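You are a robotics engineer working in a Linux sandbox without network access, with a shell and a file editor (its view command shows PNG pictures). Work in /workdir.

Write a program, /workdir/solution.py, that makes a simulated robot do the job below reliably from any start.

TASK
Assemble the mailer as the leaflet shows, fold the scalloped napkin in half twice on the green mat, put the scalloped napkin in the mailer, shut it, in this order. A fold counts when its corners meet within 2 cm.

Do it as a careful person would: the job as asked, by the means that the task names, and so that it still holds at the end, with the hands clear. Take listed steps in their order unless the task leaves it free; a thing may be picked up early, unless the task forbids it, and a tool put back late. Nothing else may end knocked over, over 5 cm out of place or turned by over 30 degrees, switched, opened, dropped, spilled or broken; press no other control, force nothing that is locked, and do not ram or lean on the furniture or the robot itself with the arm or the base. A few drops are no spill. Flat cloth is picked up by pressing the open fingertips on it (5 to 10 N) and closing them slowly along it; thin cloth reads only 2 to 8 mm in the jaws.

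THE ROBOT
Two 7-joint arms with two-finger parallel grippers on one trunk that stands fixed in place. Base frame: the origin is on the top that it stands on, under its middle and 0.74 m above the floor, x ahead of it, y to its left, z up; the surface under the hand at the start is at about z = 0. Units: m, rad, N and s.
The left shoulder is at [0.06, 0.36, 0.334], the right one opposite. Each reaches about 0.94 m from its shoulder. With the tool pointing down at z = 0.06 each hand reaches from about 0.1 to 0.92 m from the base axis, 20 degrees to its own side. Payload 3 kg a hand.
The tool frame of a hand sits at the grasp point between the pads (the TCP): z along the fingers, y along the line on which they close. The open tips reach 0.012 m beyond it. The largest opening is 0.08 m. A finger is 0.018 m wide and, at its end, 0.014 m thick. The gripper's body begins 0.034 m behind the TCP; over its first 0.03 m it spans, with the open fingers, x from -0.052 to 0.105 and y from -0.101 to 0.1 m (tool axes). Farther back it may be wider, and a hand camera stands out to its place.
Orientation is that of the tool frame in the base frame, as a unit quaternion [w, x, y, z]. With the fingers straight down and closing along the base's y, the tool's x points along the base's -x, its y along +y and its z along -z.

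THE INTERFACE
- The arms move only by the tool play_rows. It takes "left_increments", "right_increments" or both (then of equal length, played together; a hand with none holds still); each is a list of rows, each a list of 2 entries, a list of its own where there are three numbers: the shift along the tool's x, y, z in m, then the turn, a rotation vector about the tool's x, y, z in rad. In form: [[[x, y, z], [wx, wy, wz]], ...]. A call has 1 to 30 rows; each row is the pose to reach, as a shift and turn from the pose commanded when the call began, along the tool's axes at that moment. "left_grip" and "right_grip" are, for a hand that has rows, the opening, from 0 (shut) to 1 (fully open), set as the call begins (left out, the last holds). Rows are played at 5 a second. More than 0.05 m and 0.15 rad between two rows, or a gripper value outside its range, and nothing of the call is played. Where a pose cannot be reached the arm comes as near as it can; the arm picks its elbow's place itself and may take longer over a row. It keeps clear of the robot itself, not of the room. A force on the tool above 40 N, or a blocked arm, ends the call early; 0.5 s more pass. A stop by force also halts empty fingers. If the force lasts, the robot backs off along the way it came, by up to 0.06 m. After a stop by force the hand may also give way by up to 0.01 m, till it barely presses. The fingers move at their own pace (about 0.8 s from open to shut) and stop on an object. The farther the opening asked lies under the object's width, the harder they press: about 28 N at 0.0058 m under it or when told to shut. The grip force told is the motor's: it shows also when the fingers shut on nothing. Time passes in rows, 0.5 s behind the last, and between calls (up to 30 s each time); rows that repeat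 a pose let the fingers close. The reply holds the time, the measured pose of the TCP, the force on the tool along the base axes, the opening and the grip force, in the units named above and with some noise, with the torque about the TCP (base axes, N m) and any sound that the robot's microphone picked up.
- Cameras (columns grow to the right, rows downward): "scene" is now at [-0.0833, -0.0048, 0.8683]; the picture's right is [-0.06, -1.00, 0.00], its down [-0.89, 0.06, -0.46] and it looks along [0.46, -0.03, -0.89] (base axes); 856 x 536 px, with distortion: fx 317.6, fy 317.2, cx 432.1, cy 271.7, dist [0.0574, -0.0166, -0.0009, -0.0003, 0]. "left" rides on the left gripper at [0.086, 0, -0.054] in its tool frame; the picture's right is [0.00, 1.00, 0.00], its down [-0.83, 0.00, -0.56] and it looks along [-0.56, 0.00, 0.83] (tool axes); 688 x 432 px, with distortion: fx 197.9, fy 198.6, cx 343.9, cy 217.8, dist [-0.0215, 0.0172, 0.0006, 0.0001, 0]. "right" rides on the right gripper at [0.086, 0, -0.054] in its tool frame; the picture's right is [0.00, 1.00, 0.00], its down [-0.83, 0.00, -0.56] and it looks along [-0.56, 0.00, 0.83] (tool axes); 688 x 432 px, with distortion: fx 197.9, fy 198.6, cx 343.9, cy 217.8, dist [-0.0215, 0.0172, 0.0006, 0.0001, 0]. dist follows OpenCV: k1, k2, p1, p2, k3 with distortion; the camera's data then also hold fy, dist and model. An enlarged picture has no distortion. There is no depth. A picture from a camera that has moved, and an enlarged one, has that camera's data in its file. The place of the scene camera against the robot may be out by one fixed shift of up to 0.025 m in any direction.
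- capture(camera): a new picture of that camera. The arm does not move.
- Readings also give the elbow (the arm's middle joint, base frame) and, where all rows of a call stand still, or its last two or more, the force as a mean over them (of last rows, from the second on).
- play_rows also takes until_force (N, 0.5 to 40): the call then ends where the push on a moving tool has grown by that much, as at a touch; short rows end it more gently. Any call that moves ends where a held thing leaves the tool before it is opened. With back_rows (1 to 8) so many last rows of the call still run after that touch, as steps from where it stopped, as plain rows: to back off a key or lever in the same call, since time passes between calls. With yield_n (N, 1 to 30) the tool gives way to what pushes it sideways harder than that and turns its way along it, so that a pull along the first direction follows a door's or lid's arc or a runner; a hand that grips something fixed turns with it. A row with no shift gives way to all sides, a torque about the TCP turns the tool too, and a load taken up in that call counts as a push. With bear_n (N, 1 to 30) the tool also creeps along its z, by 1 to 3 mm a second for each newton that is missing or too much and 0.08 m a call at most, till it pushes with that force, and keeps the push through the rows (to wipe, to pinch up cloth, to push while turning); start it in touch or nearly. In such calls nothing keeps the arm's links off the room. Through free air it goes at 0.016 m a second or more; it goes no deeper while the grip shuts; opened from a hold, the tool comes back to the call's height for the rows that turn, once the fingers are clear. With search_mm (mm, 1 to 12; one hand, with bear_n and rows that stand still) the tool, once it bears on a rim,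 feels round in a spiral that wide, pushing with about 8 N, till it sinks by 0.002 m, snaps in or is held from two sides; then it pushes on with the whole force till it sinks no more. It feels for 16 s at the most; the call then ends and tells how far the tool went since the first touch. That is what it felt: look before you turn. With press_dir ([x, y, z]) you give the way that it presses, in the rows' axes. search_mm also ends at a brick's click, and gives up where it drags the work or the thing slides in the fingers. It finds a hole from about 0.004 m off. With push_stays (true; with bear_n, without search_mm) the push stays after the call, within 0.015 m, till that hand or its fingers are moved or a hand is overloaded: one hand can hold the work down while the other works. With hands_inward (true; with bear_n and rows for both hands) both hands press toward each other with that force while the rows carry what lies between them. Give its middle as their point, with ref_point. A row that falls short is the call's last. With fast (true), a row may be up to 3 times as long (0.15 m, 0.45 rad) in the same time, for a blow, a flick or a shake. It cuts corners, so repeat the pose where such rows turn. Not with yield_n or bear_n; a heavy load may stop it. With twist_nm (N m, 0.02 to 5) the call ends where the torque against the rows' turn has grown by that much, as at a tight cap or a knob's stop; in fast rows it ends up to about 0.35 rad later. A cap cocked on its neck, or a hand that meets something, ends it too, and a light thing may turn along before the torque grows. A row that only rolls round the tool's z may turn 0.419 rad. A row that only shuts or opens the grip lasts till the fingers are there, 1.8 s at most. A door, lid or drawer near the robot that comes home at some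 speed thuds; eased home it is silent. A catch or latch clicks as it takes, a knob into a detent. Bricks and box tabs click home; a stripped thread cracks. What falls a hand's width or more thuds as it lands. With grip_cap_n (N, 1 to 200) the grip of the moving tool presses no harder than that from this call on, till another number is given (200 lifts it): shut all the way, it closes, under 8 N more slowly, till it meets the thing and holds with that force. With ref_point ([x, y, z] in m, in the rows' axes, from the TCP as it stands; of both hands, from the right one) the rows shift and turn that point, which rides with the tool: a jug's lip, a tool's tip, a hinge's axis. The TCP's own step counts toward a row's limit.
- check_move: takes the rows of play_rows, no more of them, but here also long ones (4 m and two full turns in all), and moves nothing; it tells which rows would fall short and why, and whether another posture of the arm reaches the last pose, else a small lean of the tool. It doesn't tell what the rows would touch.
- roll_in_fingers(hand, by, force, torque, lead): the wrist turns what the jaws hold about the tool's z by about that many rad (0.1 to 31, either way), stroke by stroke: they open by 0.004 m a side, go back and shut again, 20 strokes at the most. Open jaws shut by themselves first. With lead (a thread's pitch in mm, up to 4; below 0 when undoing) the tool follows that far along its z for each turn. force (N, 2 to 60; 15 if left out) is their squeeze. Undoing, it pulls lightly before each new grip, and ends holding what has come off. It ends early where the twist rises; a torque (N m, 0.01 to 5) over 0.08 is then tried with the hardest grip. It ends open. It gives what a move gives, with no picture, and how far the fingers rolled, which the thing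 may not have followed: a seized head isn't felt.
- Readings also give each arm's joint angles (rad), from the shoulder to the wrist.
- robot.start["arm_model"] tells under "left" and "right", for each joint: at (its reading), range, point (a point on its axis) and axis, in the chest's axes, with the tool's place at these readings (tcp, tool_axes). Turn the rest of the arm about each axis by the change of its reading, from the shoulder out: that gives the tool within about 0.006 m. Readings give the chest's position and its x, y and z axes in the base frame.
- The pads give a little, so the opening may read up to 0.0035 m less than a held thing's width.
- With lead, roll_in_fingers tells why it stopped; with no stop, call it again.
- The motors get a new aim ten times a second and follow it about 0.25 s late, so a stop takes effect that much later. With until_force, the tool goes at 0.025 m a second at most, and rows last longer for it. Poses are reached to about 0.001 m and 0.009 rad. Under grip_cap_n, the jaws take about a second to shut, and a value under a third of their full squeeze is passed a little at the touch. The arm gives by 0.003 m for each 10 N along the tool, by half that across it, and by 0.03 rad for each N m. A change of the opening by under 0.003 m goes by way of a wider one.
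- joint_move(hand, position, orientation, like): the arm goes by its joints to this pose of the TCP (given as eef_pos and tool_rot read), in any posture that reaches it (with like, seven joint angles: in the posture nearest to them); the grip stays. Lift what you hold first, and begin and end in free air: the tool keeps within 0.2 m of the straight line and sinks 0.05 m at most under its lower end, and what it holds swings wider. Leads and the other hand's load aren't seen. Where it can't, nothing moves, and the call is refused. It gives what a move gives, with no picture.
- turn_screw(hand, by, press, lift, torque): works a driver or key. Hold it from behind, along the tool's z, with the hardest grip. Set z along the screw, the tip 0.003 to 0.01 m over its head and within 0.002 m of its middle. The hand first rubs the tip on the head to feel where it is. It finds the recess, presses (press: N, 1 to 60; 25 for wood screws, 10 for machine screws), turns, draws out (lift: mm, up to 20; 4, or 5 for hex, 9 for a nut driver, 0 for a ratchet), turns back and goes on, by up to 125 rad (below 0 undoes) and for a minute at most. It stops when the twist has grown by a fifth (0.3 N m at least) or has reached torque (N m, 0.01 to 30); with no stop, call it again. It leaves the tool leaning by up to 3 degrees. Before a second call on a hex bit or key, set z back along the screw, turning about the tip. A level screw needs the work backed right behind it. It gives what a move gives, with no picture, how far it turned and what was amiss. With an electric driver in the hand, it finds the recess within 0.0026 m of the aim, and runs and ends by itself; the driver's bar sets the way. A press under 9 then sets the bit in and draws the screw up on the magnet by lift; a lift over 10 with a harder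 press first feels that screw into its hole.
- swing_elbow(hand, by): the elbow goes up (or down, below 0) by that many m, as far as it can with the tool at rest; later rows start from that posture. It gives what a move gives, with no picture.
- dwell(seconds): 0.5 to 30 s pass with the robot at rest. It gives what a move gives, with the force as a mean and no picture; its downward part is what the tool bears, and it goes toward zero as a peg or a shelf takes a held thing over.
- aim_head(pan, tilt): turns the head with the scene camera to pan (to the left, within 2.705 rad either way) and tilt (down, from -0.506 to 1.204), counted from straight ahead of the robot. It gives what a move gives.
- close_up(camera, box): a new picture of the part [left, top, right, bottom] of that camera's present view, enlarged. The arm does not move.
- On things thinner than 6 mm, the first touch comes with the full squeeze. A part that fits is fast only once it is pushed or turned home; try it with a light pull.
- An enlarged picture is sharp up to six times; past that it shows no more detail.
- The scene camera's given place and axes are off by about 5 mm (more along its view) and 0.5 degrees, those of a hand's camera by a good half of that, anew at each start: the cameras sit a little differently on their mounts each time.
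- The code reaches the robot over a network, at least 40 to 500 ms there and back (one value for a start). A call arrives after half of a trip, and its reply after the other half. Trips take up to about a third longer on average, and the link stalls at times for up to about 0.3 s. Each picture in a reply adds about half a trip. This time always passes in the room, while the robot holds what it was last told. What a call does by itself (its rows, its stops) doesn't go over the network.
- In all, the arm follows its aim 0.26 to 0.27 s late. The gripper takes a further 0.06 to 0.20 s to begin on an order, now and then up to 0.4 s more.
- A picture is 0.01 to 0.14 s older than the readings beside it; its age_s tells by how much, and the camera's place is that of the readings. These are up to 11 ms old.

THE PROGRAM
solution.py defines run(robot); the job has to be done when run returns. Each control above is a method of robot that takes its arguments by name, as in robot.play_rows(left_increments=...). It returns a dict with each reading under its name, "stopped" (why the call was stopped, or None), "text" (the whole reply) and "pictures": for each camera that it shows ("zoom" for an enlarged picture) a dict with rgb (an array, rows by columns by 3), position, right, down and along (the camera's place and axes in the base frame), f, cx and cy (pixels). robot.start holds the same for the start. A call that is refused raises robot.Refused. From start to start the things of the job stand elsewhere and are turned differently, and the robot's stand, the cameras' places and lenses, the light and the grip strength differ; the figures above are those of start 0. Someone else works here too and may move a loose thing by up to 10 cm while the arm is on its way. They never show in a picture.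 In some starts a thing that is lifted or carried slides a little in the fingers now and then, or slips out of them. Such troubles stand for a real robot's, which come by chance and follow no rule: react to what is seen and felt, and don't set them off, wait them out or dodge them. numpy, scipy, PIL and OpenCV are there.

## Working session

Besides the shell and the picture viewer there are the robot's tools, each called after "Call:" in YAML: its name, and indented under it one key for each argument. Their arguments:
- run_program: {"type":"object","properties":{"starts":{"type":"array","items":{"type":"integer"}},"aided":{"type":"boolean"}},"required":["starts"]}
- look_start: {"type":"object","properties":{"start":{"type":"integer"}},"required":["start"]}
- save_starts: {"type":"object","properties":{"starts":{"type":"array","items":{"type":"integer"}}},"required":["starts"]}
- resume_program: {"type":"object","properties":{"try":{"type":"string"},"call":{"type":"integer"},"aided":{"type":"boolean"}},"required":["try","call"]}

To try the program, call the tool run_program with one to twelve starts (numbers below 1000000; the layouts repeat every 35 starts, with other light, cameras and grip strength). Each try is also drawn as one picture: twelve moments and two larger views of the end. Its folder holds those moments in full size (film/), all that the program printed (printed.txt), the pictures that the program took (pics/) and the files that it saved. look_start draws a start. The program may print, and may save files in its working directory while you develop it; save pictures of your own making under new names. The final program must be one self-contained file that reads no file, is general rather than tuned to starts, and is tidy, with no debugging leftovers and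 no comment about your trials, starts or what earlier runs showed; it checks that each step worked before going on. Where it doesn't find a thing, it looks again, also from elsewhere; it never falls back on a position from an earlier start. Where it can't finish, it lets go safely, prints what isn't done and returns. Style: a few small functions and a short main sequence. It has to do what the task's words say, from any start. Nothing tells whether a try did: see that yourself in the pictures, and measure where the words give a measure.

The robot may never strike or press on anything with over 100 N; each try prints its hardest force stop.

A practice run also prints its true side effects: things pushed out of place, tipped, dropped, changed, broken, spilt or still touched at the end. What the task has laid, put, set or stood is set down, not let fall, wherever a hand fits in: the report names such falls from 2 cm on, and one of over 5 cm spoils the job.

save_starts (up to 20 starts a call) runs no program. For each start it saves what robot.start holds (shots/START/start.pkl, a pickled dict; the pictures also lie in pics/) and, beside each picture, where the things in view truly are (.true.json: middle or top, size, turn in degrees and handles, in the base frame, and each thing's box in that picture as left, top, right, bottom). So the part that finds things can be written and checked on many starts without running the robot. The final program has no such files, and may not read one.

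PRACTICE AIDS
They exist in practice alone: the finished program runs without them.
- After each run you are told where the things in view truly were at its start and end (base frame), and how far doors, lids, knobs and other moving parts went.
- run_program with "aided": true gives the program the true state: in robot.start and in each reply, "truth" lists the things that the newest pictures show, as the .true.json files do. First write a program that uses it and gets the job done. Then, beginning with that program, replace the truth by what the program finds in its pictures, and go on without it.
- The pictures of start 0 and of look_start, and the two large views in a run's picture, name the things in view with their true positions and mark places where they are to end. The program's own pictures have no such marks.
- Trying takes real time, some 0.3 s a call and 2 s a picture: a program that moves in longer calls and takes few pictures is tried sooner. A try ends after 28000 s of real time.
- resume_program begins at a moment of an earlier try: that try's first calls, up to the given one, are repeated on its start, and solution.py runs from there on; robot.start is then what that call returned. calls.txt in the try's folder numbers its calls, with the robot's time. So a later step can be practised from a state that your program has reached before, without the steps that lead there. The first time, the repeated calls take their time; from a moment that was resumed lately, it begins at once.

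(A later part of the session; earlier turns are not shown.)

```bash
cd /workdir; cat src/box.py
```

```text
# ---------------------------------------------------------------- assembling the mailer

SQUARE = 82          # a fold counts as square from this angle on


def sweep(start, end, step=6):
    return np.linspace(start, end, int(abs(end - start) / step) + 2)


def hold_down(rig, hand, touching, newtons=14, opening=0.08):
    travel(rig, hand, shift(z=0.015) @ touching, opening)
    rig.press(hand, touching, newtons)


def hold_side(rig, hand, side, lean=0):
    """Press on a flat side wall; a hand that leans out has its camera outside."""
    touching = tool((0.185, -0.005, CARD), 0 if lean else 180, lean, 0, (HALF, 0, 0))
    hold_down(rig, hand, rig.box @ mirror(touching, side))


def let_up(rig, hand, height=0.06):
    rig.go(hand, shift(z=0.008) @ rig.aim[hand], speed=0.03)
    rig.go(hand, shift(z=height) @ rig.aim[hand])


def take_front_wall(rig, hand='left', side=-1):
    """Grip the front wall upright near its end on `side`, leaning out of the other hand's way."""
    def at(y, z):
        return shift(y=y) @ spin(ACROSS, 5, (0, -WALL_Y, 0)) @ mirror(tool((0.066, -WALL_Y, z), 0, 15, 0), side)
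    if rig.holder == (hand, side):
        return
    early, low = -0.01 * (rig.folds['front'] < 70), 0.032 if rig.packed else 0.018
    travel(rig, hand, rig.box @ at(early, 0.065), grip=0.08 if early else 0.03)
    rig.go(hand, rig.box @ at(early, 0.011 if early else low), speed=0.08)
    if early:
        rig.go(hand, rig.box @ at(0, 0.011), grip=0.06, speed=0.02)
        rig.go(hand, rig.aim[hand], grip=0.03, rest=1)
        rig.go(hand, rig.box @ at(0, low + 0.002), grip=0, speed=0.01)
        rig.go(hand, rig.box @ at(0, low), speed=0.01)
    rig.grasp(hand, 'the front wall')
    rig.holder, rig.held, rig.folds['front'] = (hand, side), at(0, low), 85


def hold_front_wall(rig, hand, side, newtons=10):
    take_front_wall(rig, hand, side)
    rig.go(hand, shift(z=-0.0004 * newtons) @ rig.box @ rig.held, speed=0.01)


def end_hold(rig):
    """Note that the front wall is held no more: it springs back unless a side wall keeps it up."""
    if rig.holder:
        rig.holder, rig.folds['front'] = None, 86 if rig.clicked else 52


def let_go(rig):
    if rig.holder:
        hand = rig.holder[0]
        rig.go(hand, rig.box @ rig.held, speed=0.02)
        end_hold(rig)
        release(rig, hand, 0.03 if rig.clicked else 0.08)


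def release(rig, hand, opening=0.08, back=0.05):
    rig.set_grip(hand, opening)
    rig.go(hand, rig.aim[hand] @ shift(z=-back), speed=0.1)


def slide_box(rig, path):
    rig.go(rig.holder[0], *[place @ rig.held for place in [rig.box] + path], speed=0.08, rate=0.5, rest=1)
    rig.box = path[-1]


def edge_grips():
    """Pairs of hand poses in which the flat blank is clamped between the shut fingers, by opposite edges."""
    pairs = [[(x, y, 0), (-x, y, 180)] for x, y in ((.1255, .245), (.177, .105), (.177, -.105), (.1985, 0))]
    pairs += [[(x, .13, 90), (x, -.13, 270)] for x in (.137, -.137)]
    return [{hand: tool((x, y, 0.001), out + 90 - 90 * sign, point=(-sign * HALF, 0, 0))
             for hand, (x, y, out), sign in zip(HANDS, pair[::order], signs)}
            for pair in pairs for order in (1, -1) for signs in ((1, 1), (1, -1), (-1, 1), (-1, -1))]


def carry_blank(rig, grip, path):
    outward = (grip['left'] - grip['right'])[:3, 3]
    outward /= np.linalg.norm(outward)

    def hands(places, out, z=0.):
        return {hand: [place @ shift(*side * out * outward + z * UP) @ grip[hand] for place in places]
                for hand, side in zip(HANDS, (1, -1))}
    for hand, (pose,) in hands([rig.box], 0.01, 0.02).items():
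        travel(rig, hand, pose, grip=0)
    rig.move(hands([rig.box], 0.01, 0.003), speed=0.05, rest=2)
    for hand in HANDS:
        rig.settle(hand)
    rig.move(hands([rig.box], 0.01), speed=0.02)
    for out in np.arange(0, -0.0035, -0.0006):
        rig.move(hands([rig.box], out), speed=0.015, rest=2)
        if (rig.force('left') - rig.force('right')) @ rig.box[:3, :3] @ outward > 5:
            break
    rig.move(hands([rig.box] + path, out), speed=0.05, rate=0.2, rest=1)
    rig.box = path[-1]
    rig.move(hands([rig.box], 0.008), speed=0.02)
    rig.move(hands([rig.box], 0.008, 0.05))


def edge_pose(first, second, lean=0., overlap=0.):
    """Open fingers at a flap's edge (frame: y into the flap); each is given as (advance, height)."""
    (y1, z1), (y2, z2) = first, second
    span = 0.08 + THICK
    return (shift(0, (y1 + y2) / 2, (z1 + z2) / 2 + 0.07 * abs(z1 - z2))
            @ spin(UP, np.degrees((y1 - y2) / span))
            @ spin((0, -1, 0), np.degrees((z1 - z2) / span))
            @ tool((0, 0, 0), -90, lean, -90, (-HALF, 0, -overlap)))


def walk_edge_up(rig, hand, edge, push=6, low=0.0014, high=0.015):
    """Get the edge of a flat flap onto the faces of the fingers; returns the edge frame as felt.

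    One finger lifts the edge by friction, the other stays low and takes it over.
    """
    start = edge @ edge_pose((-0.004, low), (-0.008, low))
    travel(rig, hand, shift(z=0.02) @ start, grip=0.08)
    rig.go(hand, shift(z=0.003) @ start, speed=0.05, rest=2)
    rig.settle(hand)
    rig.go(hand, start, speed=0.02)
    edge, inward = edge @ shift(y=-0.004), edge[:3, 1]
    leaning = [((0, z), (0, z), lean, (z - 0.002 - 2 * HALF * sin(lean)) / cos(lean))
               for lean, z in zip((8, 16, 24, 32), np.linspace(high, 0.018, 4))]
    for steps, rest in (([((0, low), (-0.004, low))], 8),
                        ([((0, high), (-0.004, low)), ((0, high), (0, low)), ((-0.004, high), (0, low))], 1),
                        ([((-0.004, 0.002), (0, 0.002)), ((0, 0.002), (0, 0.002))] + leaning, 1)):
        poses = [edge @ edge_pose(*step) for step in steps]
        rig.go(hand, *poses, speed=0.006, rate=0.2 if len(steps) > 3 else 0.08, rest=rest, bear_n=push,
               press_dir=(rig.aim[hand][:3, :3].T @ inward).tolist())
        edge = edge @ shift(y=(rig.aim[hand] - poses[-1])[:3, 3] @ inward)
    return edge


def raise_front_wall(rig, facing=180):
    hold_down(rig, 'right', rig.box @ tool((0, 0.04, CARD + 0.0533 * sin(5.5)), facing, 5.5, 90), 18)
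    edge = walk_edge_up(rig, 'left', rig.box @ flat(0, -WALL_Y - WALL, 0))
    arc = [(WALL * (1 - cos(t)) + 0.003, 0.012 + WALL * sin(t)) for t in (10, 18, 26, 35, 50, 70, 90)]
    rig.go('left', *[edge @ edge_pose(p, p, 35, 0.007) for p in arc], speed=0.02, rate=0.3, rest=2)
    rig.go('left', shift(*-0.045 * edge[:3, 1]) @ rig.aim['left'], speed=0.04)
    rig.folds['front'] = 48
    let_up(rig, 'right')


def lid_arc(box, start, end):
    """Poses of a hand behind the lid that take it from one slope to another."""
    poses = []
    for slope in sweep(start, end):
        r = LID_REACH - np.interp(slope, (15, 30, 60, 112, 135, 155), (0.004, 0.01, 0.02, 0.03, 0.11, 0.14))
        lean = np.interp(slope, (15, 45, 100, 130, 155), (5, 12, 20, 20, 15))
        poses.append(box @ tool((0, WALL_Y + r * cos(slope), r * sin(slope)), 90, lean, 90, (-HALF, 0, 0)))
    return poses


def raise_back_wall(rig, x=0.07, lean=12, angle=58):
    """Break the back crease by swinging the base up round it."""
    def swung(start, end):
        return [rig.box @ shift(0, 2 * WALL_Y - 0.171 * cos(t) - 0.002 * (1 - sin(t)), 0.171 * sin(t)) @ rig.held
                for t in sweep(start, end)]
    take_front_wall(rig)
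    hold_down(rig, 'right', rig.box @ tool((x, 0.11, CARD), 90, lean, 90, (HALF, 0, 0)), 15, 0)
    rig.go('left', *swung(0, angle), speed=0.08, rest=1)
    rig.call('dwell', seconds=3)
    rig.go('left', *swung(angle, 34), speed=0.1)
    rig.go('right', shift(z=0.008) @ rig.aim['right'], speed=0.03)
    rig.go('right', rig.box @ shift(0.03, 0.03, 0.12) @ np.linalg.inv(rig.box) @ rig.aim['right'])
    rig.go('left', *swung(34, 0), speed=0.1, rest=1, folding={'back': 26})


def crease_back_wall(rig, hand, side, lean, angle=145):
    hold_side(rig, other(hand), side, lean)
    start = rig.folds['back'] - 11
    travel(rig, hand, lid_arc(rig.box, start, start)[0], grip=0.05)
    rig.go(hand, *lid_arc(rig.box, start, angle), speed=0.12, rest=1, folding={'back': angle})
    rig.call('dwell', seconds=4)
    rig.go(hand, *lid_arc(rig.box, angle, 65), speed=0.12, rest=1, folding={'back': 78, 'lid': 8})
    let_up(rig, other(hand))


def fold_ear(rig, hand, side, end):
    """Fold an ear of the front (`end` -1) or back (1) wall far enough that it stays square."""
    name = 'back ear' if end > 0 else 'front ear'
    wall = panel_poses(np.eye(4), rig.folds)[name.split()[0]]

    def pusher(t, clear=0.):
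        ear = wall @ spin((0, -1, 0), t, (0.095, 0, CARD / 2))
        normal = -ear[:3, 2]
        if end > 0:
            pose, along = tool((0, 0, 0), np.interp(t, (10, 110, 150), (0, -75, -95)), 12, -65), 0.068
        else:
            pose, along = tool((0, 0, 0), 0, 10, 40), 0.05
        corners = [pose[:3, :3] @ (x, y * (THICK + 0.25 * z), -z) for x in (-HALF, HALF) for y in (-1, 1)
                   for z in (0, 0.018)]
        stand_off = CARD / 2 + clear - min(corner @ normal for corner in corners)
        at = apply(ear, (0.095 + np.interp(t, (0, 140), (along, 0.043)), end * (WALL_Y + 0.018), CARD / 2))
        return rig.box @ mirror(shift(*at + stand_off * normal) @ pose, side)
    first, last = rig.folds[name, side], 161 if end > 0 else 157
    start = pusher(first - 3, 0.008)
    travel(rig, hand, shift(*0.025 * side * (end > 0) * rig.box[:3, 0]) @ start, grip=0)
    rig.go(hand, start, *[pusher(t) for t in sweep(first, last, 10)], speed=0.06, rest=1)
    rig.call('dwell', seconds=3)
    rig.go(hand, *[pusher(t) for t in sweep(last, 80, 10)], speed=0.08)
    rig.go(hand, shift(*0.02 * side * (end > 0) * rig.box[:3, 0] + 0.05 * UP) @ rig.aim[hand])
    rig.folds[name, side] = 90


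def fold_ears(rig, hand, side):
    hold_front_wall(rig, other(hand), -side)
    for end, name in ((-1, 'front ear'), (1, 'back ear')):
        if rig.folds[name, side] < SQUARE:
            fold_ear(rig, hand, side, end)


def close_side(rig, hand, side):
    """Stand a side wall up, roll its inner wall over the ears and pinch the tabs home."""
    def pusher(x, z, lean, across):
        """The point of the finger ends that lies `across` from the hand's middle, inward, is at (x, z)."""
        return rig.box @ mirror(tool((x, -0.046, z), -90, lean, 0, (0, across, 0)), side)

    def on_arc(t, opening=0.):
        r = np.interp(t, (7, 40), (0.087, 0.083))
        return pusher(0.098 + r * cos(t), CARD / 2 + r * sin(t), 20, opening / 2 + THICK)

    def on_inner_wall(bend, along):
        x = 0.098 - 0.0067 * sin(bend / 2) - along * sin(bend) + CARD / 2 * cos(bend)
        z = 0.0498 + 0.0067 * cos(bend / 2) + along * cos(bend) + CARD / 2 * sin(bend)
        return pusher(x, z, 20, wide / 2 + THICK)
    holder, wide = other(hand), 0.05
    hold_front_wall(rig, holder, -side)
    held, pressing = rig.box @ rig.held, rig.aim[holder]
    far = 0.098 if rig.folds['outer', -side] > 45 else 0.2
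    roll = spin(rig.box[:3, 1], -side * np.degrees(0.048 / (0.2 + far)), apply(rig.box, (-side * far, 0, 0)))
    travel(rig, hand, shift(*0.035 * side * rig.box[:3, 0] + 0.004 * UP) @ on_arc(7), grip=0)
    rig.go(holder, held, roll @ held, speed=0.04, rate=0.15, rest=1)
    rig.go(hand, on_arc(7), speed=0.04, rest=1)
    rig.go(holder, held, pressing, speed=0.02, rate=0.1, rest=1)
    rig.go(hand, *[on_arc(t) for t in sweep(7, 52)], speed=0.04, rest=1)
    rig.go(hand, *[on_arc(t, wide) for t in sweep(66, 88)], grip=wide, speed=0.04, rest=1)
    rig.go(hand, *[on_inner_wall(t, 0.026 + t / 7000) for t in sweep(10, 70, 10)], speed=0.03, rest=1)
    rig.go(hand, pusher(0.119, 0.038, 20, -wide / 2), speed=0.02)
    rig.go(hand, pusher(0.102, 0.036, 10, -0.018), pusher(0.083, 0.033, 0, 0), grip=0.036, speed=0.02)
    for z in (0.033, 0.018, 0.013, 0.02, 0.016):
        rig.go(hand, pusher(0.088, z, 0, 0), pusher(0.0935, z, 0, 0), speed=0.025)
        rig.set_grip(hand, 0, rest=3)
        home = rig.width(hand) < 0.0115 and click_home(rig, hand)
        rig.go(hand, pusher(0.0935, z, 0, 0), grip=0.027, grip_cap_n=200, rest=2, speed=0.025)
        if home:
            break
    rig.go(hand, pusher(0.0935, 0.075, 0, 0), speed=0.1)
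    if home:
        rig.clicked.add(side)
        rig.folds.update({'back': 86, ('front ear', side): 90, ('back ear', side): 90})
    for name, shut_, sprung in (('outer', 89.5, 50), ('top', 79, 45), ('inner', 100, 55)):
        rig.folds[name, side] = shut_ if home else sprung


def click_home(rig, hand):
    """With a side wall pinched lightly, draw its inner layer down till the tabs are heard."""
    rig.go(hand, rig.aim[hand], grip=0, grip_cap_n=12, rest=2)
    for _ in range(3):
        if rig.heard('click') or rig.force(hand)[2] > 28:
            break
        rig.go(hand, shift(z=-0.004) @ rig.aim[hand], speed=0.01, rest=1)
    return rig.heard('click')


# ---------------------------------------------------------------- the lid
# Lid frame: origin on its hinge, z along it, y out of its top; its tilt is 0 upright and 90 shut.

LID = 0.1697


def lid_frame(tilt):
    return shift(0, 0.089, 0.0495) @ spin(ACROSS, tilt)


def lid_tilt(rig):
    return rig.folds['back'] + rig.folds['lid'] - 90


def fold_wing(rig, hand, side, lean=45, facing=0, angle=105):
    def gripping(t, back=0.):
        pose = spin(UP, -t, (0.087, 0, 0)) @ tool((0.104, 0, 0.132), facing, lean, 0) @ shift(z=-back)
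        return rig.box @ lid_frame(lid_tilt(rig)) @ mirror(pose, side)
    hold_front_wall(rig, other(hand), -side)
    travel(rig, hand, gripping(0, 0.045), grip=0.05)
    rig.go(hand, gripping(0), speed=0.08)
    rig.grasp(hand, 'a flap of the lid')
    rig.go(hand, *[gripping(t) for t in sweep(0, angle, 8)], rest=1, folding={('wing', side): angle})
    rig.call('dwell', seconds=3)
    rig.go(hand, *[gripping(t) for t in sweep(angle, 60, 8)], folding={('wing', side): 60})
    release(rig, hand, 0.03, 0.045)


def fold_tuck(rig, hand, side, lean=0, facing=0, angle=100):
    def gripping(t, back=0.):
        pose = spin(ACROSS, t, (0, 0, LID)) @ tool((0.03, 0, LID + 0.011), facing, lean, 0) @ shift(z=-back)
        return rig.box @ lid_frame(lid_tilt(rig)) @ mirror(pose, side)
    hold_front_wall(rig, other(hand), -side)
    travel(rig, hand, gripping(0, 0.045), grip=0.06)
    rig.go(hand, gripping(0), speed=0.08)
    rig.grasp(hand, 'a flap of the lid')
    rig.go(hand, *[gripping(t) for t in sweep(0, angle, 8)], rest=1, folding={'tuck': angle})
    rig.call('dwell', seconds=3)
    rig.go(hand, *[gripping(t) for t in sweep(angle, 58, 8)], folding={'tuck': 58})
    release(rig, hand, 0.03, 0.045)


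def lower_lid(rig, pitch=55, lean=45, end=78, stay=63):
    """Clamp the wings in with both hands and bring the lid down till the side walls hold them."""
    def clamps(tilt, out=0., sink=0.):
        pose = (shift(0.085 + out, -0.002, 0.135 - sink) @ spin(UP, -6) @ spin(ACROSS, -pitch)
                @ tool((0, 0, 0), 0, lean, 0, (-HALF, 0, 0)))
        return {hand: rig.box @ lid_frame(tilt) @ mirror(pose, side) for hand, side in zip(HANDS, (-1, 1))}

    def both(stages, **options):
        rig.move({hand: [stage[hand] for stage in stages] for hand in HANDS}, **options)
    start = lid_tilt(rig)
    for hand in HANDS:
        travel(rig, hand, clamps(start, 0.04)[hand], grip=0)
    both([clamps(start, 0.02), clamps(start)], speed=0.02, rest=1, folding={('wing', 1): 90, ('wing', -1): 90})
    both([clamps(t, 0, np.interp(t, (start, start + 5, 45), (0, 0.002, 0.001))) for t in sweep(start, end, 4)],
         speed=0.05, rest=1, folding={'lid': end + 4})
    rig.call('dwell', seconds=5)
    both([clamps(t) for t in sweep(end, stay, 4)], speed=0.05, rest=1, folding={'lid': stay})
    both([clamps(stay, 0.015)], speed=0.02)
    both([clamps(stay, 0.04), clamps(20, 0.04)], speed=0.12)


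def tuck_in(rig, hand, side, stop_lean=30, stop_nod=18, lean=21):
    """With the other hand as a stop behind the mailer, curl the tuck in behind the front wall and press the lid shut."""
    def curling(tilt, out=0.):
        pose = tool((0.012, -0.166 - out, -0.018), 180, 32, -90, (0, -0.02, 0), lean)
        return rig.box @ lid_frame(tilt) @ mirror(spin(ACROSS, -90) @ pose, side)

    def on_lid(z):
        return rig.box @ mirror(tool((0.005, -0.07, z), 180, 0, 0, (HALF, 0.0266, 0), lean), side)
    stop = rig.box @ mirror(tool((0.02, 0.092, 0.029), 90, stop_lean, 0, (-HALF, 0, 0), stop_nod), side)
    travel(rig, other(hand), shift(*0.012 * rig.box[:3, 1]) @ stop, grip=0.04)
    rig.go(other(hand), stop, speed=0.03)
    travel(rig, hand, curling(50, 0.022), grip=0.04)
    rig.go(hand, *[curling(t, 0.022) for t in sweep(50, 68)], speed=0.05, rest=1, folding={'lid': 72})
    for out in (0, -0.003, -0.006, -0.009):
        rig.go(hand, curling(67, out + 0.003), curling(68, out), speed=0.03, rest=1, folding={'tuck': 102})
        rig.go(hand, *[curling(t, out) for t in sweep(68, 80, 3)], speed=0.02, rest=1, folding={'lid': 84})
        if rig.force(hand)[2] < 10:     # more means that the tuck stands on the front wall
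            break
    else:
        rig.go(hand, curling(60, out), curling(55, 0.022), speed=0.03, folding={'lid': 60, 'tuck': 60})
        raise Failed('the tuck would not go in')
    rig.go(hand, curling(80, 0.015), on_lid(0.11), speed=0.05)
    rig.go(hand, on_lid(0.06), speed=0.04)
    rig.press(hand, on_lid(0.0511), 8)
    rig.call('dwell', seconds=4)
    let_up(rig, hand)
    rig.go(other(hand), shift(*0.015 * rig.box[:3, 1]) @ stop, speed=0.05)
    rig.folds.update(lid=90, tuck=90)
```

```bash
cd /workdir; cat src/main.py src/napkin.py src/card.py
```

```text
# ---------------------------------------------------------------- the job

ATTEMPTS = 3


def approach(rig, step):
    """Bring the first hand of `step` over its place and look; tells whether the mailer is still where it was."""
    trial = Rehearsal(rig)
    step(trial)
    if trial.holder and trial.holder == rig.holder:
        return True
    if rig.holder:
        let_go(rig)
    hand, balls = swept(rig, step)
    stand_clear(rig, other(hand), balls)
    before, first = rig.box, trial.moments[0][1]
    travel(rig, hand, before @ shift(z=max(0., 0.14 - first[2, 3])) @ first)
    look(rig)
    return np.dot(gap(before, rig.box), (1, 0.15)) < 0.025


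def move_box(rig, grip, path):
    def sliding(rig):
        take_front_wall(rig, *grip)
        slide_box(rig, [rig.box @ place for place in relative])
    relative = [np.linalg.inv(rig.box) @ place for place in path]
    if approach(rig, sliding):
        stand_clear(rig, other(grip[0]), np.concatenate([swept(rig, sliding)[1]] + [
            as_balls(card_points(place, rig.folds, 0.06)) for place in path[2::3]]))
        take_front_wall(rig, *grip)
        slide_box(rig, path)
        look(rig)


def make_room(rig, ways, yaws):
    """Slide the mailer to where one of the `ways` of doing a step has room, and return that way."""
    for _ in range(4):
        way, grip, path = best_place(rig, ways, yaws)
        if not grip or rig.folds['lid'] >= 45:
            break
        move_box(rig, grip, path)
    return way


def place_blank(rig, ways, yaws):
    """The same for the flat blank, which takes both hands."""
    places = np.array([flat(x, rig.mat[1] - y, yaw) for x in np.arange(0.3, 0.5, 0.03)
                       for y in np.arange(0.32, 0.48, 0.03) for yaw in yaws])
    spare = np.max([step_gap(rig, way, places) for way in ways], 0)
    places, enough = places[spare >= spare.max() - 0.005], spare.max() - 0.012
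    for _ in range(5):
        here = [step_gap(rig, way, rig.box[None])[0] for way in ways]
        if max(here) > enough:
            break
        order = np.argsort([np.dot(gap(rig.box, place), (1, 0.2)) for place in places])
        grip, path = best_carry(rig, places[order[[0, len(order) // 4, len(order) // 2]]])
        gain = max(step_gap(rig, way, path[-1][None])[0] for way in ways) - max(here)
        log('== blank', np.round([max(here), enough, gain, rig.spare], 3), path[-1][:2, 3] - (0, rig.mat[1]), round(heading(path[-1][:, 0]) % 360))  # dev
        if max(here) > enough - 0.025 and gain < 0.008:
            break
        if approach(rig, lambda rig: carry_blank(rig, grip, [rig.box])):
            carry_blank(rig, grip, path)
            look(rig)
    return ways[np.argmax(here)]


def achieve(rig, what, done, step, yaws, *variants):
    """Do `step` until `done` is seen to hold."""
    ways = [lambda rig, variant=variant: step(rig, *variant) for variant in variants]
    tries = 0
    while not done(rig.folds):
        tries += 1
        if tries > ATTEMPTS:
            raise Failed(what)
        try:
            place = make_room if rig.folds['front'] > 30 else place_blank
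            way = place(rig, ways, range(yaws[0], yaws[1] + 1, 10))
            if approach(rig, way):
                way(rig)
            else:
                tries -= 0.7
        except Failed as trouble:
            print('%s: %s' % (what, trouble))
            back_off(rig)
        look(rig)


def back_off(rig):
    """Open the hands where they are and lift them."""
    end_hold(rig)
    rig.move({hand: [shift(z=0.003) @ rig.aim[hand]] for hand in HANDS}, grip=dict.fromkeys(HANDS, 0.04), rest=4)
    rig.move({hand: [shift(z=max(0., 0.14 - rig.aim[hand][2, 3])) @ rig.aim[hand]] for hand in HANDS}, speed=0.08)


def assemble(rig):
    achieve(rig, 'raise the front wall', lambda f: f['front'] > 35, raise_front_wall, (150, 220), (180,), (0,))
    achieve(rig, 'raise the back wall', lambda f: f['back'] > 16, raise_back_wall, (180, 240), ())
    achieve(rig, 'stand the back wall up', lambda f: f['back'] > 66, crease_back_wall, (150, 230),
            *[('right', side, lean) for side in (1, -1) for lean in (1, 18)])
    for hand, side, yaws in (('right', 1, (220, 290)), ('left', -1, (270, 320))):
        achieve(rig, 'fold the ears in', lambda f: min(f['front ear', side], f['back ear', side]) >= SQUARE,
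                fold_ears, yaws, (hand, side))
    for hand, side in (('left', -1), ('right', 1)):
        achieve(rig, 'close the side walls', lambda f: side in rig.clicked and f['outer', side] > 75,
                close_side, (240, 310), (hand, side))
    for side, yaws in ((1, (270, 310)), (-1, (120, 170))):
        achieve(rig, 'fold the wings', lambda f: f['wing', side] > 45, fold_wing, yaws,
                ('right', side, 45), ('right', side, 38))
    achieve(rig, 'fold the tuck', lambda f: f['tuck'] > 45, fold_tuck, (120, 300),
            *[('right', side, 15, 180) for side in (1, -1)])


def shut_lid(rig, pitch, lean):
    if rig.folds['lid'] < 45:
        lower_lid(rig, pitch, lean)
        look(rig)
    if rig.folds['lid'] >= 45:
        tuck_in(rig, 'left', 1)


def rest(rig, hands=HANDS):
    """Hands away from the mat and the mailer."""
    for hand in hands:
        across = (-0.5, -0.3, -0.1, 0.1) if hand == 'left' else (-0.1, 0.1)
        over_mat = [(*rig.mat + (x, y), z, 0.12) for x in (-0.1, 0, 0.1) for y in across for z in (0, 0.2)]
        stand_clear(rig, hand, np.concatenate([as_balls(card_points(rig.box, rig.folds)), over_mat]))


def survey(rig):
    """Find the mat and the blank, and learn the cameras' errors by looking at the blank from several sides."""
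    pan, tilt = rig.now['head pan, tilt']
    for turn in (0.25, -0.25, None):
        first = View(rig, 'scene', rig.overview)
        middle, cover = densest(first, first.card > 0.5, 0.3)
        if see_table(rig, first) and cover > 0.15:
            break
        if turn is None:
            raise Failed('the mat and the mailer are not to be seen')
        rig.call('aim_head', pan=pan + turn, tilt=tilt)
        rig.overview = rig.call('capture', camera='scene')['pictures']['scene']
    rig.box = search_place([first], flat(*middle, 0), rig.folds, 0.15, 180)
    rig.go('left', shift(-0.04, 0, 0.05) @ rig.aim['left'])
    for hand, sides in (('right', ((260, 240, 280), (110, 130, 90))), ('left', ((200, 180, 220), (50, 70, 30)))):
        target = apply(rig.box, (0, 0.03, 0))
        stand_clear(rig, other(hand), np.array([(*target[:2], z, 0.2) for z in (0.1, 0.3, 0.5)]))
        for facings in sides:
            go_to_view(rig, hand, target, facings)
            if not rig.skew.any():
                align_scene(rig, first, take_view(rig, hand))
            look(rig, elsewhere=False)
            see_table(rig, first)


def fold_napkin(rig):
    """Fold the napkin till it is seen to lie in four."""
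    hand, side = HANDS[int(rig.mat[1] < 0.2)], None
    for _ in range(8):
        rest(rig, [other(hand)])
        napkin = look_at_napkin(rig, hand)
        side = side or napkin.size.mean()
        folds = np.round(np.log2(side / napkin.size))
        if napkin.spread[:2 - int(folds[1] > 0)].max() > 0.03 or (abs(napkin.size - side / 2 ** folds) > 0.04).any():
            raise Failed('the corners of the napkin do not meet')
        if folds[1]:
            return
        try:
            (fold_over if folds[0] else fold_by_ridge)(rig, hand, napkin)
        except Failed as trouble:
            print('folding the napkin: %s' % trouble)
            back_off(rig)
    raise Failed('the napkin would not be folded')


def pack(rig):
    """Take the folded napkin into the mailer."""
    rest(rig, ['left'])
    for _ in range(5):
        try:
            length = pick_napkin(rig, look_at_napkin(rig, 'right'))
            break
        except Failed as trouble:
            print('picking the napkin up: %s' % trouble)
    else:
        raise Failed('the napkin would not be picked up')
    lay_in_box(rig, length)
    rig.packed = True
    look(rig)


def clear_mat(rig):
    """Slide the mailer away from the mat, to where the napkin can be laid in it."""
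    rig.keep_off = 0.11
    make_room(rig, [lay_in_box], range(230, 301, 10))
    rig.keep_off = 0.
    let_go(rig)


def shut(rig):
    achieve(rig, 'shut the lid', lambda f: f['lid'] > 84, shut_lid, (260, 290), (62, 45), (68, 45), (66, 52))
    rest(rig)


# ---------------------------------------------------------------- handling the napkin

CLOTH = 0.004         # height of its top on the mat
LAYER = 0.0004        # and what each further layer adds
INSET = 0.05          # how far from its far edge the halved napkin is taken
QUARTER = 0.122       # its side when it lies in four


def touch(rig, hand, spot, newtons):
    """Come down on `spot` in small steps till the hand pushes with about that force; returns its aim then."""
    rig.go(hand, shift(z=0.003) @ spot, speed=0.05, rest=2)
    rig.settle(hand)
    free, low = rig.force(hand)[2], shift(z=0.0005) @ spot
    for _ in range(7):
        if not rig.jog(hand, low, 3):
            return shift(z=-0.001) @ spot
        push = rig.force(hand)[2] - free
        if push > 0.8 * newtons:
            break
        low = shift(z=-np.clip(0.0003 * (newtons - push), 0.0005, 0.0012)) @ low
    return low


def gather(rig, hand, spot, opening, newtons, slide=0):
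    """Press the open fingers on the cloth and close them along it; returns how thick it is in the jaws.

    With `slide` the hand moves along its y as they close, so that one finger stays where it is.
    """
    if np.hypot(*(spot[:2, 3] - rig.arms[hand].points[0, :2])) < 0.48 and rig.now[hand + '_elbow'][2] > 0.54:
        rig.call('swing_elbow', hand=hand, by=-0.12)     # a steep forearm chatters on the table
    rig.go(hand, shift(z=0.008) @ spot, grip=opening, speed=0.05)
    low, along = touch(rig, hand, spot, newtons), slide * opening / 2 * spot[:3, 1]
    for part in np.linspace(0, 1, int(opening / 0.006) + 1)[1:]:
        left = (1 - part) * opening
        rig.jog(hand, shift(*part * along + 0.0008 * (left < 0.012) * UP) @ low, 2, max(0.001, left))
    rig.go(hand, *[shift(*along + z * UP) @ spot for z in (0.002, 0.005)], speed=0.03, rest=2, grip=0)
    return rig.width(hand)


def pinch(rig, hand, spot, opening):
    for attempt in range(8):
        if 0.0005 < gather(rig, hand, spot, opening + 0.004 * (attempt // 2), 4) < 0.012:
            return
    raise Failed('the napkin could not be pinched')


def scoop(rig, hand, edge, layers, reach, enough):
    """Hold the cloth down about `reach` inside its left edge, and push all layers up against that finger with
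    the other one. Returns how far inside the edge it was held down."""
    for tilt in (1.1, 1.6, 2.1):
        opening = reach + 0.005
        spot = edge @ tool((0, -reach, CLOTH + (layers - 1) * LAYER), 180, tilt, 90, (0, -opening / 2, 0))
        travel(rig, hand, shift(z=0.02) @ spot, opening)
        if enough[0] < gather(rig, hand, spot, opening, 6, -1) < enough[1]:
            return reach
        rig.go(hand, edge @ tool((0, 0.014 - reach, 0.008), 180), grip=0.036, rest=3)
        rig.go(hand, shift(z=0.03) @ rig.aim[hand])
        reach += 0.003
    raise Failed('the fingers did not get all layers of the napkin')


def lay(rig, spots, way, length, drag=0.01, opening=0.014):
    """Let hanging cloth down along `way` from where the hands end, at `spots`, and leave it."""
    rig.move({hand: [shift(*(length + drag) * (1 - sin(t)) * way + ((length - 0.003) * cos(t) + 0.003) * UP) @ spot
                     for t in range(0, 91, 15)] for hand, spot in spots.items()}, speed=0.06, rest=1)
    rig.move({hand: [shift(*0.003 * UP - opening / 2 * way) @ rig.aim[hand]] for hand in spots},
             grip=dict.fromkeys(spots, opening), rest=3)
    rig.move({hand: [shift(z=0.05) @ rig.aim[hand]] for hand in spots}, speed=0.06)


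def fold_by_ridge(rig, first, napkin, opening=0.024, length=0.105):
    """Lift the open napkin by its middle line, so that the halves hang together, and lay it down."""
    spots = {hand: napkin.middle @ tool((0, 0.085 * side, CLOTH), 90 * side, nod=15, point=(HALF, 0, 0))
             for hand, side in (('right', -1), ('left', 1))}
    for hand in (first, other(first)):
        travel(rig, hand, shift(z=0.02) @ spots[hand], opening)
    for hand, spot in spots.items():
        pinch(rig, hand, spot, opening)
    far = napkin.middle[:3, 0]
    rig.move({hand: [shift(*out * far + z * UP) @ spot
                     for out, z in ((0, 0.03), (0.3 * length, 0.8 * length), (length + 0.01, length + 0.03))]
              for hand, spot in spots.items()}, speed=0.1, rest=4)
    lay(rig, spots, far, length)


def fold_over(rig, hand, napkin):
    """Take the left end of the halved napkin over to the right one, and stroke its corners flat."""
    edge = napkin.edge(1, INSET)
    span = gap(edge, napkin.edge(-1, INSET))[0]
    reach = scoop(rig, hand, edge, 2, 0.046, (0.00205, 0.005))
    end = span - reach - 0.004

    def at(along, z, lean=0, inset=INSET):
        return edge @ tool((INSET - inset + 0.004 * (along - reach) / (end - reach), -along, z + THICK * sin(lean)),
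                           180, lean, 270)
    rig.go(hand, *[at(reach + t * (end - reach), CLOTH * (1 + t) + z, lean) for t, z, lean in (
        (0, .009, 0), (.06, .025, 0), (.25, .048, 6), (.5, .056, 16), (.75, .044, 26), (.92, .02, 30), (1, .002, 30))],
        speed=0.08, rest=1)
    rig.go(hand, at(end + 0.008, 0.012, 20), at(end + 0.016, 0.012, 5), grip=0.04, rest=3, speed=0.03, rate=0.4)
    rig.go(hand, shift(z=0.035) @ rig.aim[hand], speed=0.06)
    stroke = [at(span - short, z, 0, 0.012) for short, z in (
        (.055, .035), (.055, .0095), (.03, .0085), (.004, .008), (.004, .0045), (.004, .03))]
    rig.go(hand, stroke[0], grip=0)
    rig.go(hand, *stroke[1:-1], speed=0.04, rest=4)
    rig.go(hand, stroke[-1], speed=0.05)


def pick_napkin(rig, napkin):
    """Lift the folded napkin by all its layers; returns the length that hangs from the fingers."""
    edge = napkin.edge(1, 0.06)
    reach = scoop(rig, 'right', edge, 4, 0.044, (0.0023, 0.014))
    length = QUARTER - reach
    rig.go('right', *[edge @ tool((0, -reach - on * length, z), 180)
                      for on, z in ((0, 0.022), (0.3, 0.85 * length), (1, length + 0.07))], speed=0.1, rest=2)
    return length


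def lay_in_box(rig, length=0.078, drag=0.022):
    spot, way = rig.box @ tool((0.054 - length, -0.004, 0.016), 270, nod=8), rig.box[:3, 0]
    travel(rig, 'right', shift(*length * way + 0.165 * UP) @ spot)
    rig.go('right', shift(*length * way + (length + 0.015) * UP) @ spot, speed=0.06, rest=2)
    if rig.width('right') < 0.001:
        raise Failed('the napkin has slipped out of the fingers')
    lay(rig, {'right': spot}, way, length, drag, 0.02)
    rig.go('right', shift(*0.06 * UP - 0.04 * rig.box[:3, 1]) @ rig.aim['right'])


# ---------------------------------------------------------------- the mailer
# Mailer frame: origin on the table under the middle of the base, x to its right, y to its lid.

WALL_Y = 0.0865       # front and back creases
WALL = 0.0475         # height of the front wall
LID_REACH = 0.2575    # from the back crease to the edge of the tuck


def both_halves(half):
    return half + [(-x, y) for x, y in half[::-1]]


def card_panels():
    """Panel name: parent, a point of its crease, the way it runs from there, flat outline."""
    panels = {
        'base': (None, (0, 0), (1, 0), both_halves([(.098, -.0865), (.098, .0865)])),
        'front': ('base', (0, -.0865), (0, -1), both_halves([(.095, -.0865), (.095, -.134), (.0105, -.134),
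                                                            (.0074, -.1266), (.001, -.1235)])[::-1]),
        'back': ('base', (0, .0865), (0, 1), both_halves([(.095, .0865), (.095, .1346)])),
        'lid': ('back', (0, .1346), (0, 1), both_halves([(.087, .1346), (.087, .3043)])),
        'tuck': ('lid', (0, .3043), (0, 1), both_halves([(.082, .3043), (.082, .322), (.079, .333),
                                                        (.071, .341), (.06, .344)]))}
    ear = [(.095, .0885), (.173, .0895), (.177, .094), (.177, .116), (.152, .128), (.095, .132)]
    sided = {
        'front ear': ('front', .095, [(x, -y) for x, y in ear]),
        'back ear': ('back', .095, ear),
        'outer': ('base', .098, [(.098, -.0865), (.1463, -.0865), (.1463, .0865), (.098, .0865)]),
        'top': ('outer', .1463, [(.1463, -.083), (.153, -.083), (.153, .083), (.1463, .083)]),
        'inner': ('top', .153, [(.153, -.083), (.1985, -.0805), (.1985, -.062), (.2015, -.06), (.2015, -.032),
                                (.1985, -.03), (.1985, .03), (.2015, .032), (.2015, .06), (.1985, .062),
                                (.1985, .0805), (.153, .083)]),
        'wing': ('lid', .087, [(.087, .135), (.096, .139), (.1085, .157), (.1197, .185), (.1255, .208),
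                               (.1255, .283), (.087, .296)])}
    for side in (1, -1):
        for name, (parent, crease, outline) in sided.items():
            panels[name, side] = (parent if parent in panels else (parent, side), (side * crease, 0), (side, 0),
                                  [(side * x, y) for x, y in outline])
    return panels


PANELS = card_panels()


def panel_poses(box, folds):
    """Where each panel has been taken from its flat place, with the creases at the angles `folds`."""
    poses = {None: box}
    for name, (parent, crease, way, _) in PANELS.items():
        poses[name] = poses[parent] @ spin((way[1], -way[0], 0), folds.get(name, 0), (*crease, CARD / 2))
    return poses


def card_points(box, folds, above=-1.):
    """Points spread over the card, leaving out those lower than `above`."""
    points = []
    for name, pose in panel_poses(box, folds).items():
        if name:
            rim = np.array(PANELS[name][3])
            rim = np.concatenate([np.linspace(a, b, int(np.linalg.norm(b - a) / 0.03) + 1, endpoint=False)
                                  for a, b in zip(rim, np.roll(rim, -1, 0))])
            spread = np.concatenate([rim, (rim[::2] + rim.mean(0)) / 2, [rim.mean(0)]])
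            points.append(apply(pose, np.c_[spread, np.full(len(spread), CARD / 2)]))
    points = np.concatenate(points)
    points = points[points[:, 2] > above]
    return points[np.unique(np.round(points / 0.012), axis=0, return_index=True)[1]]
```

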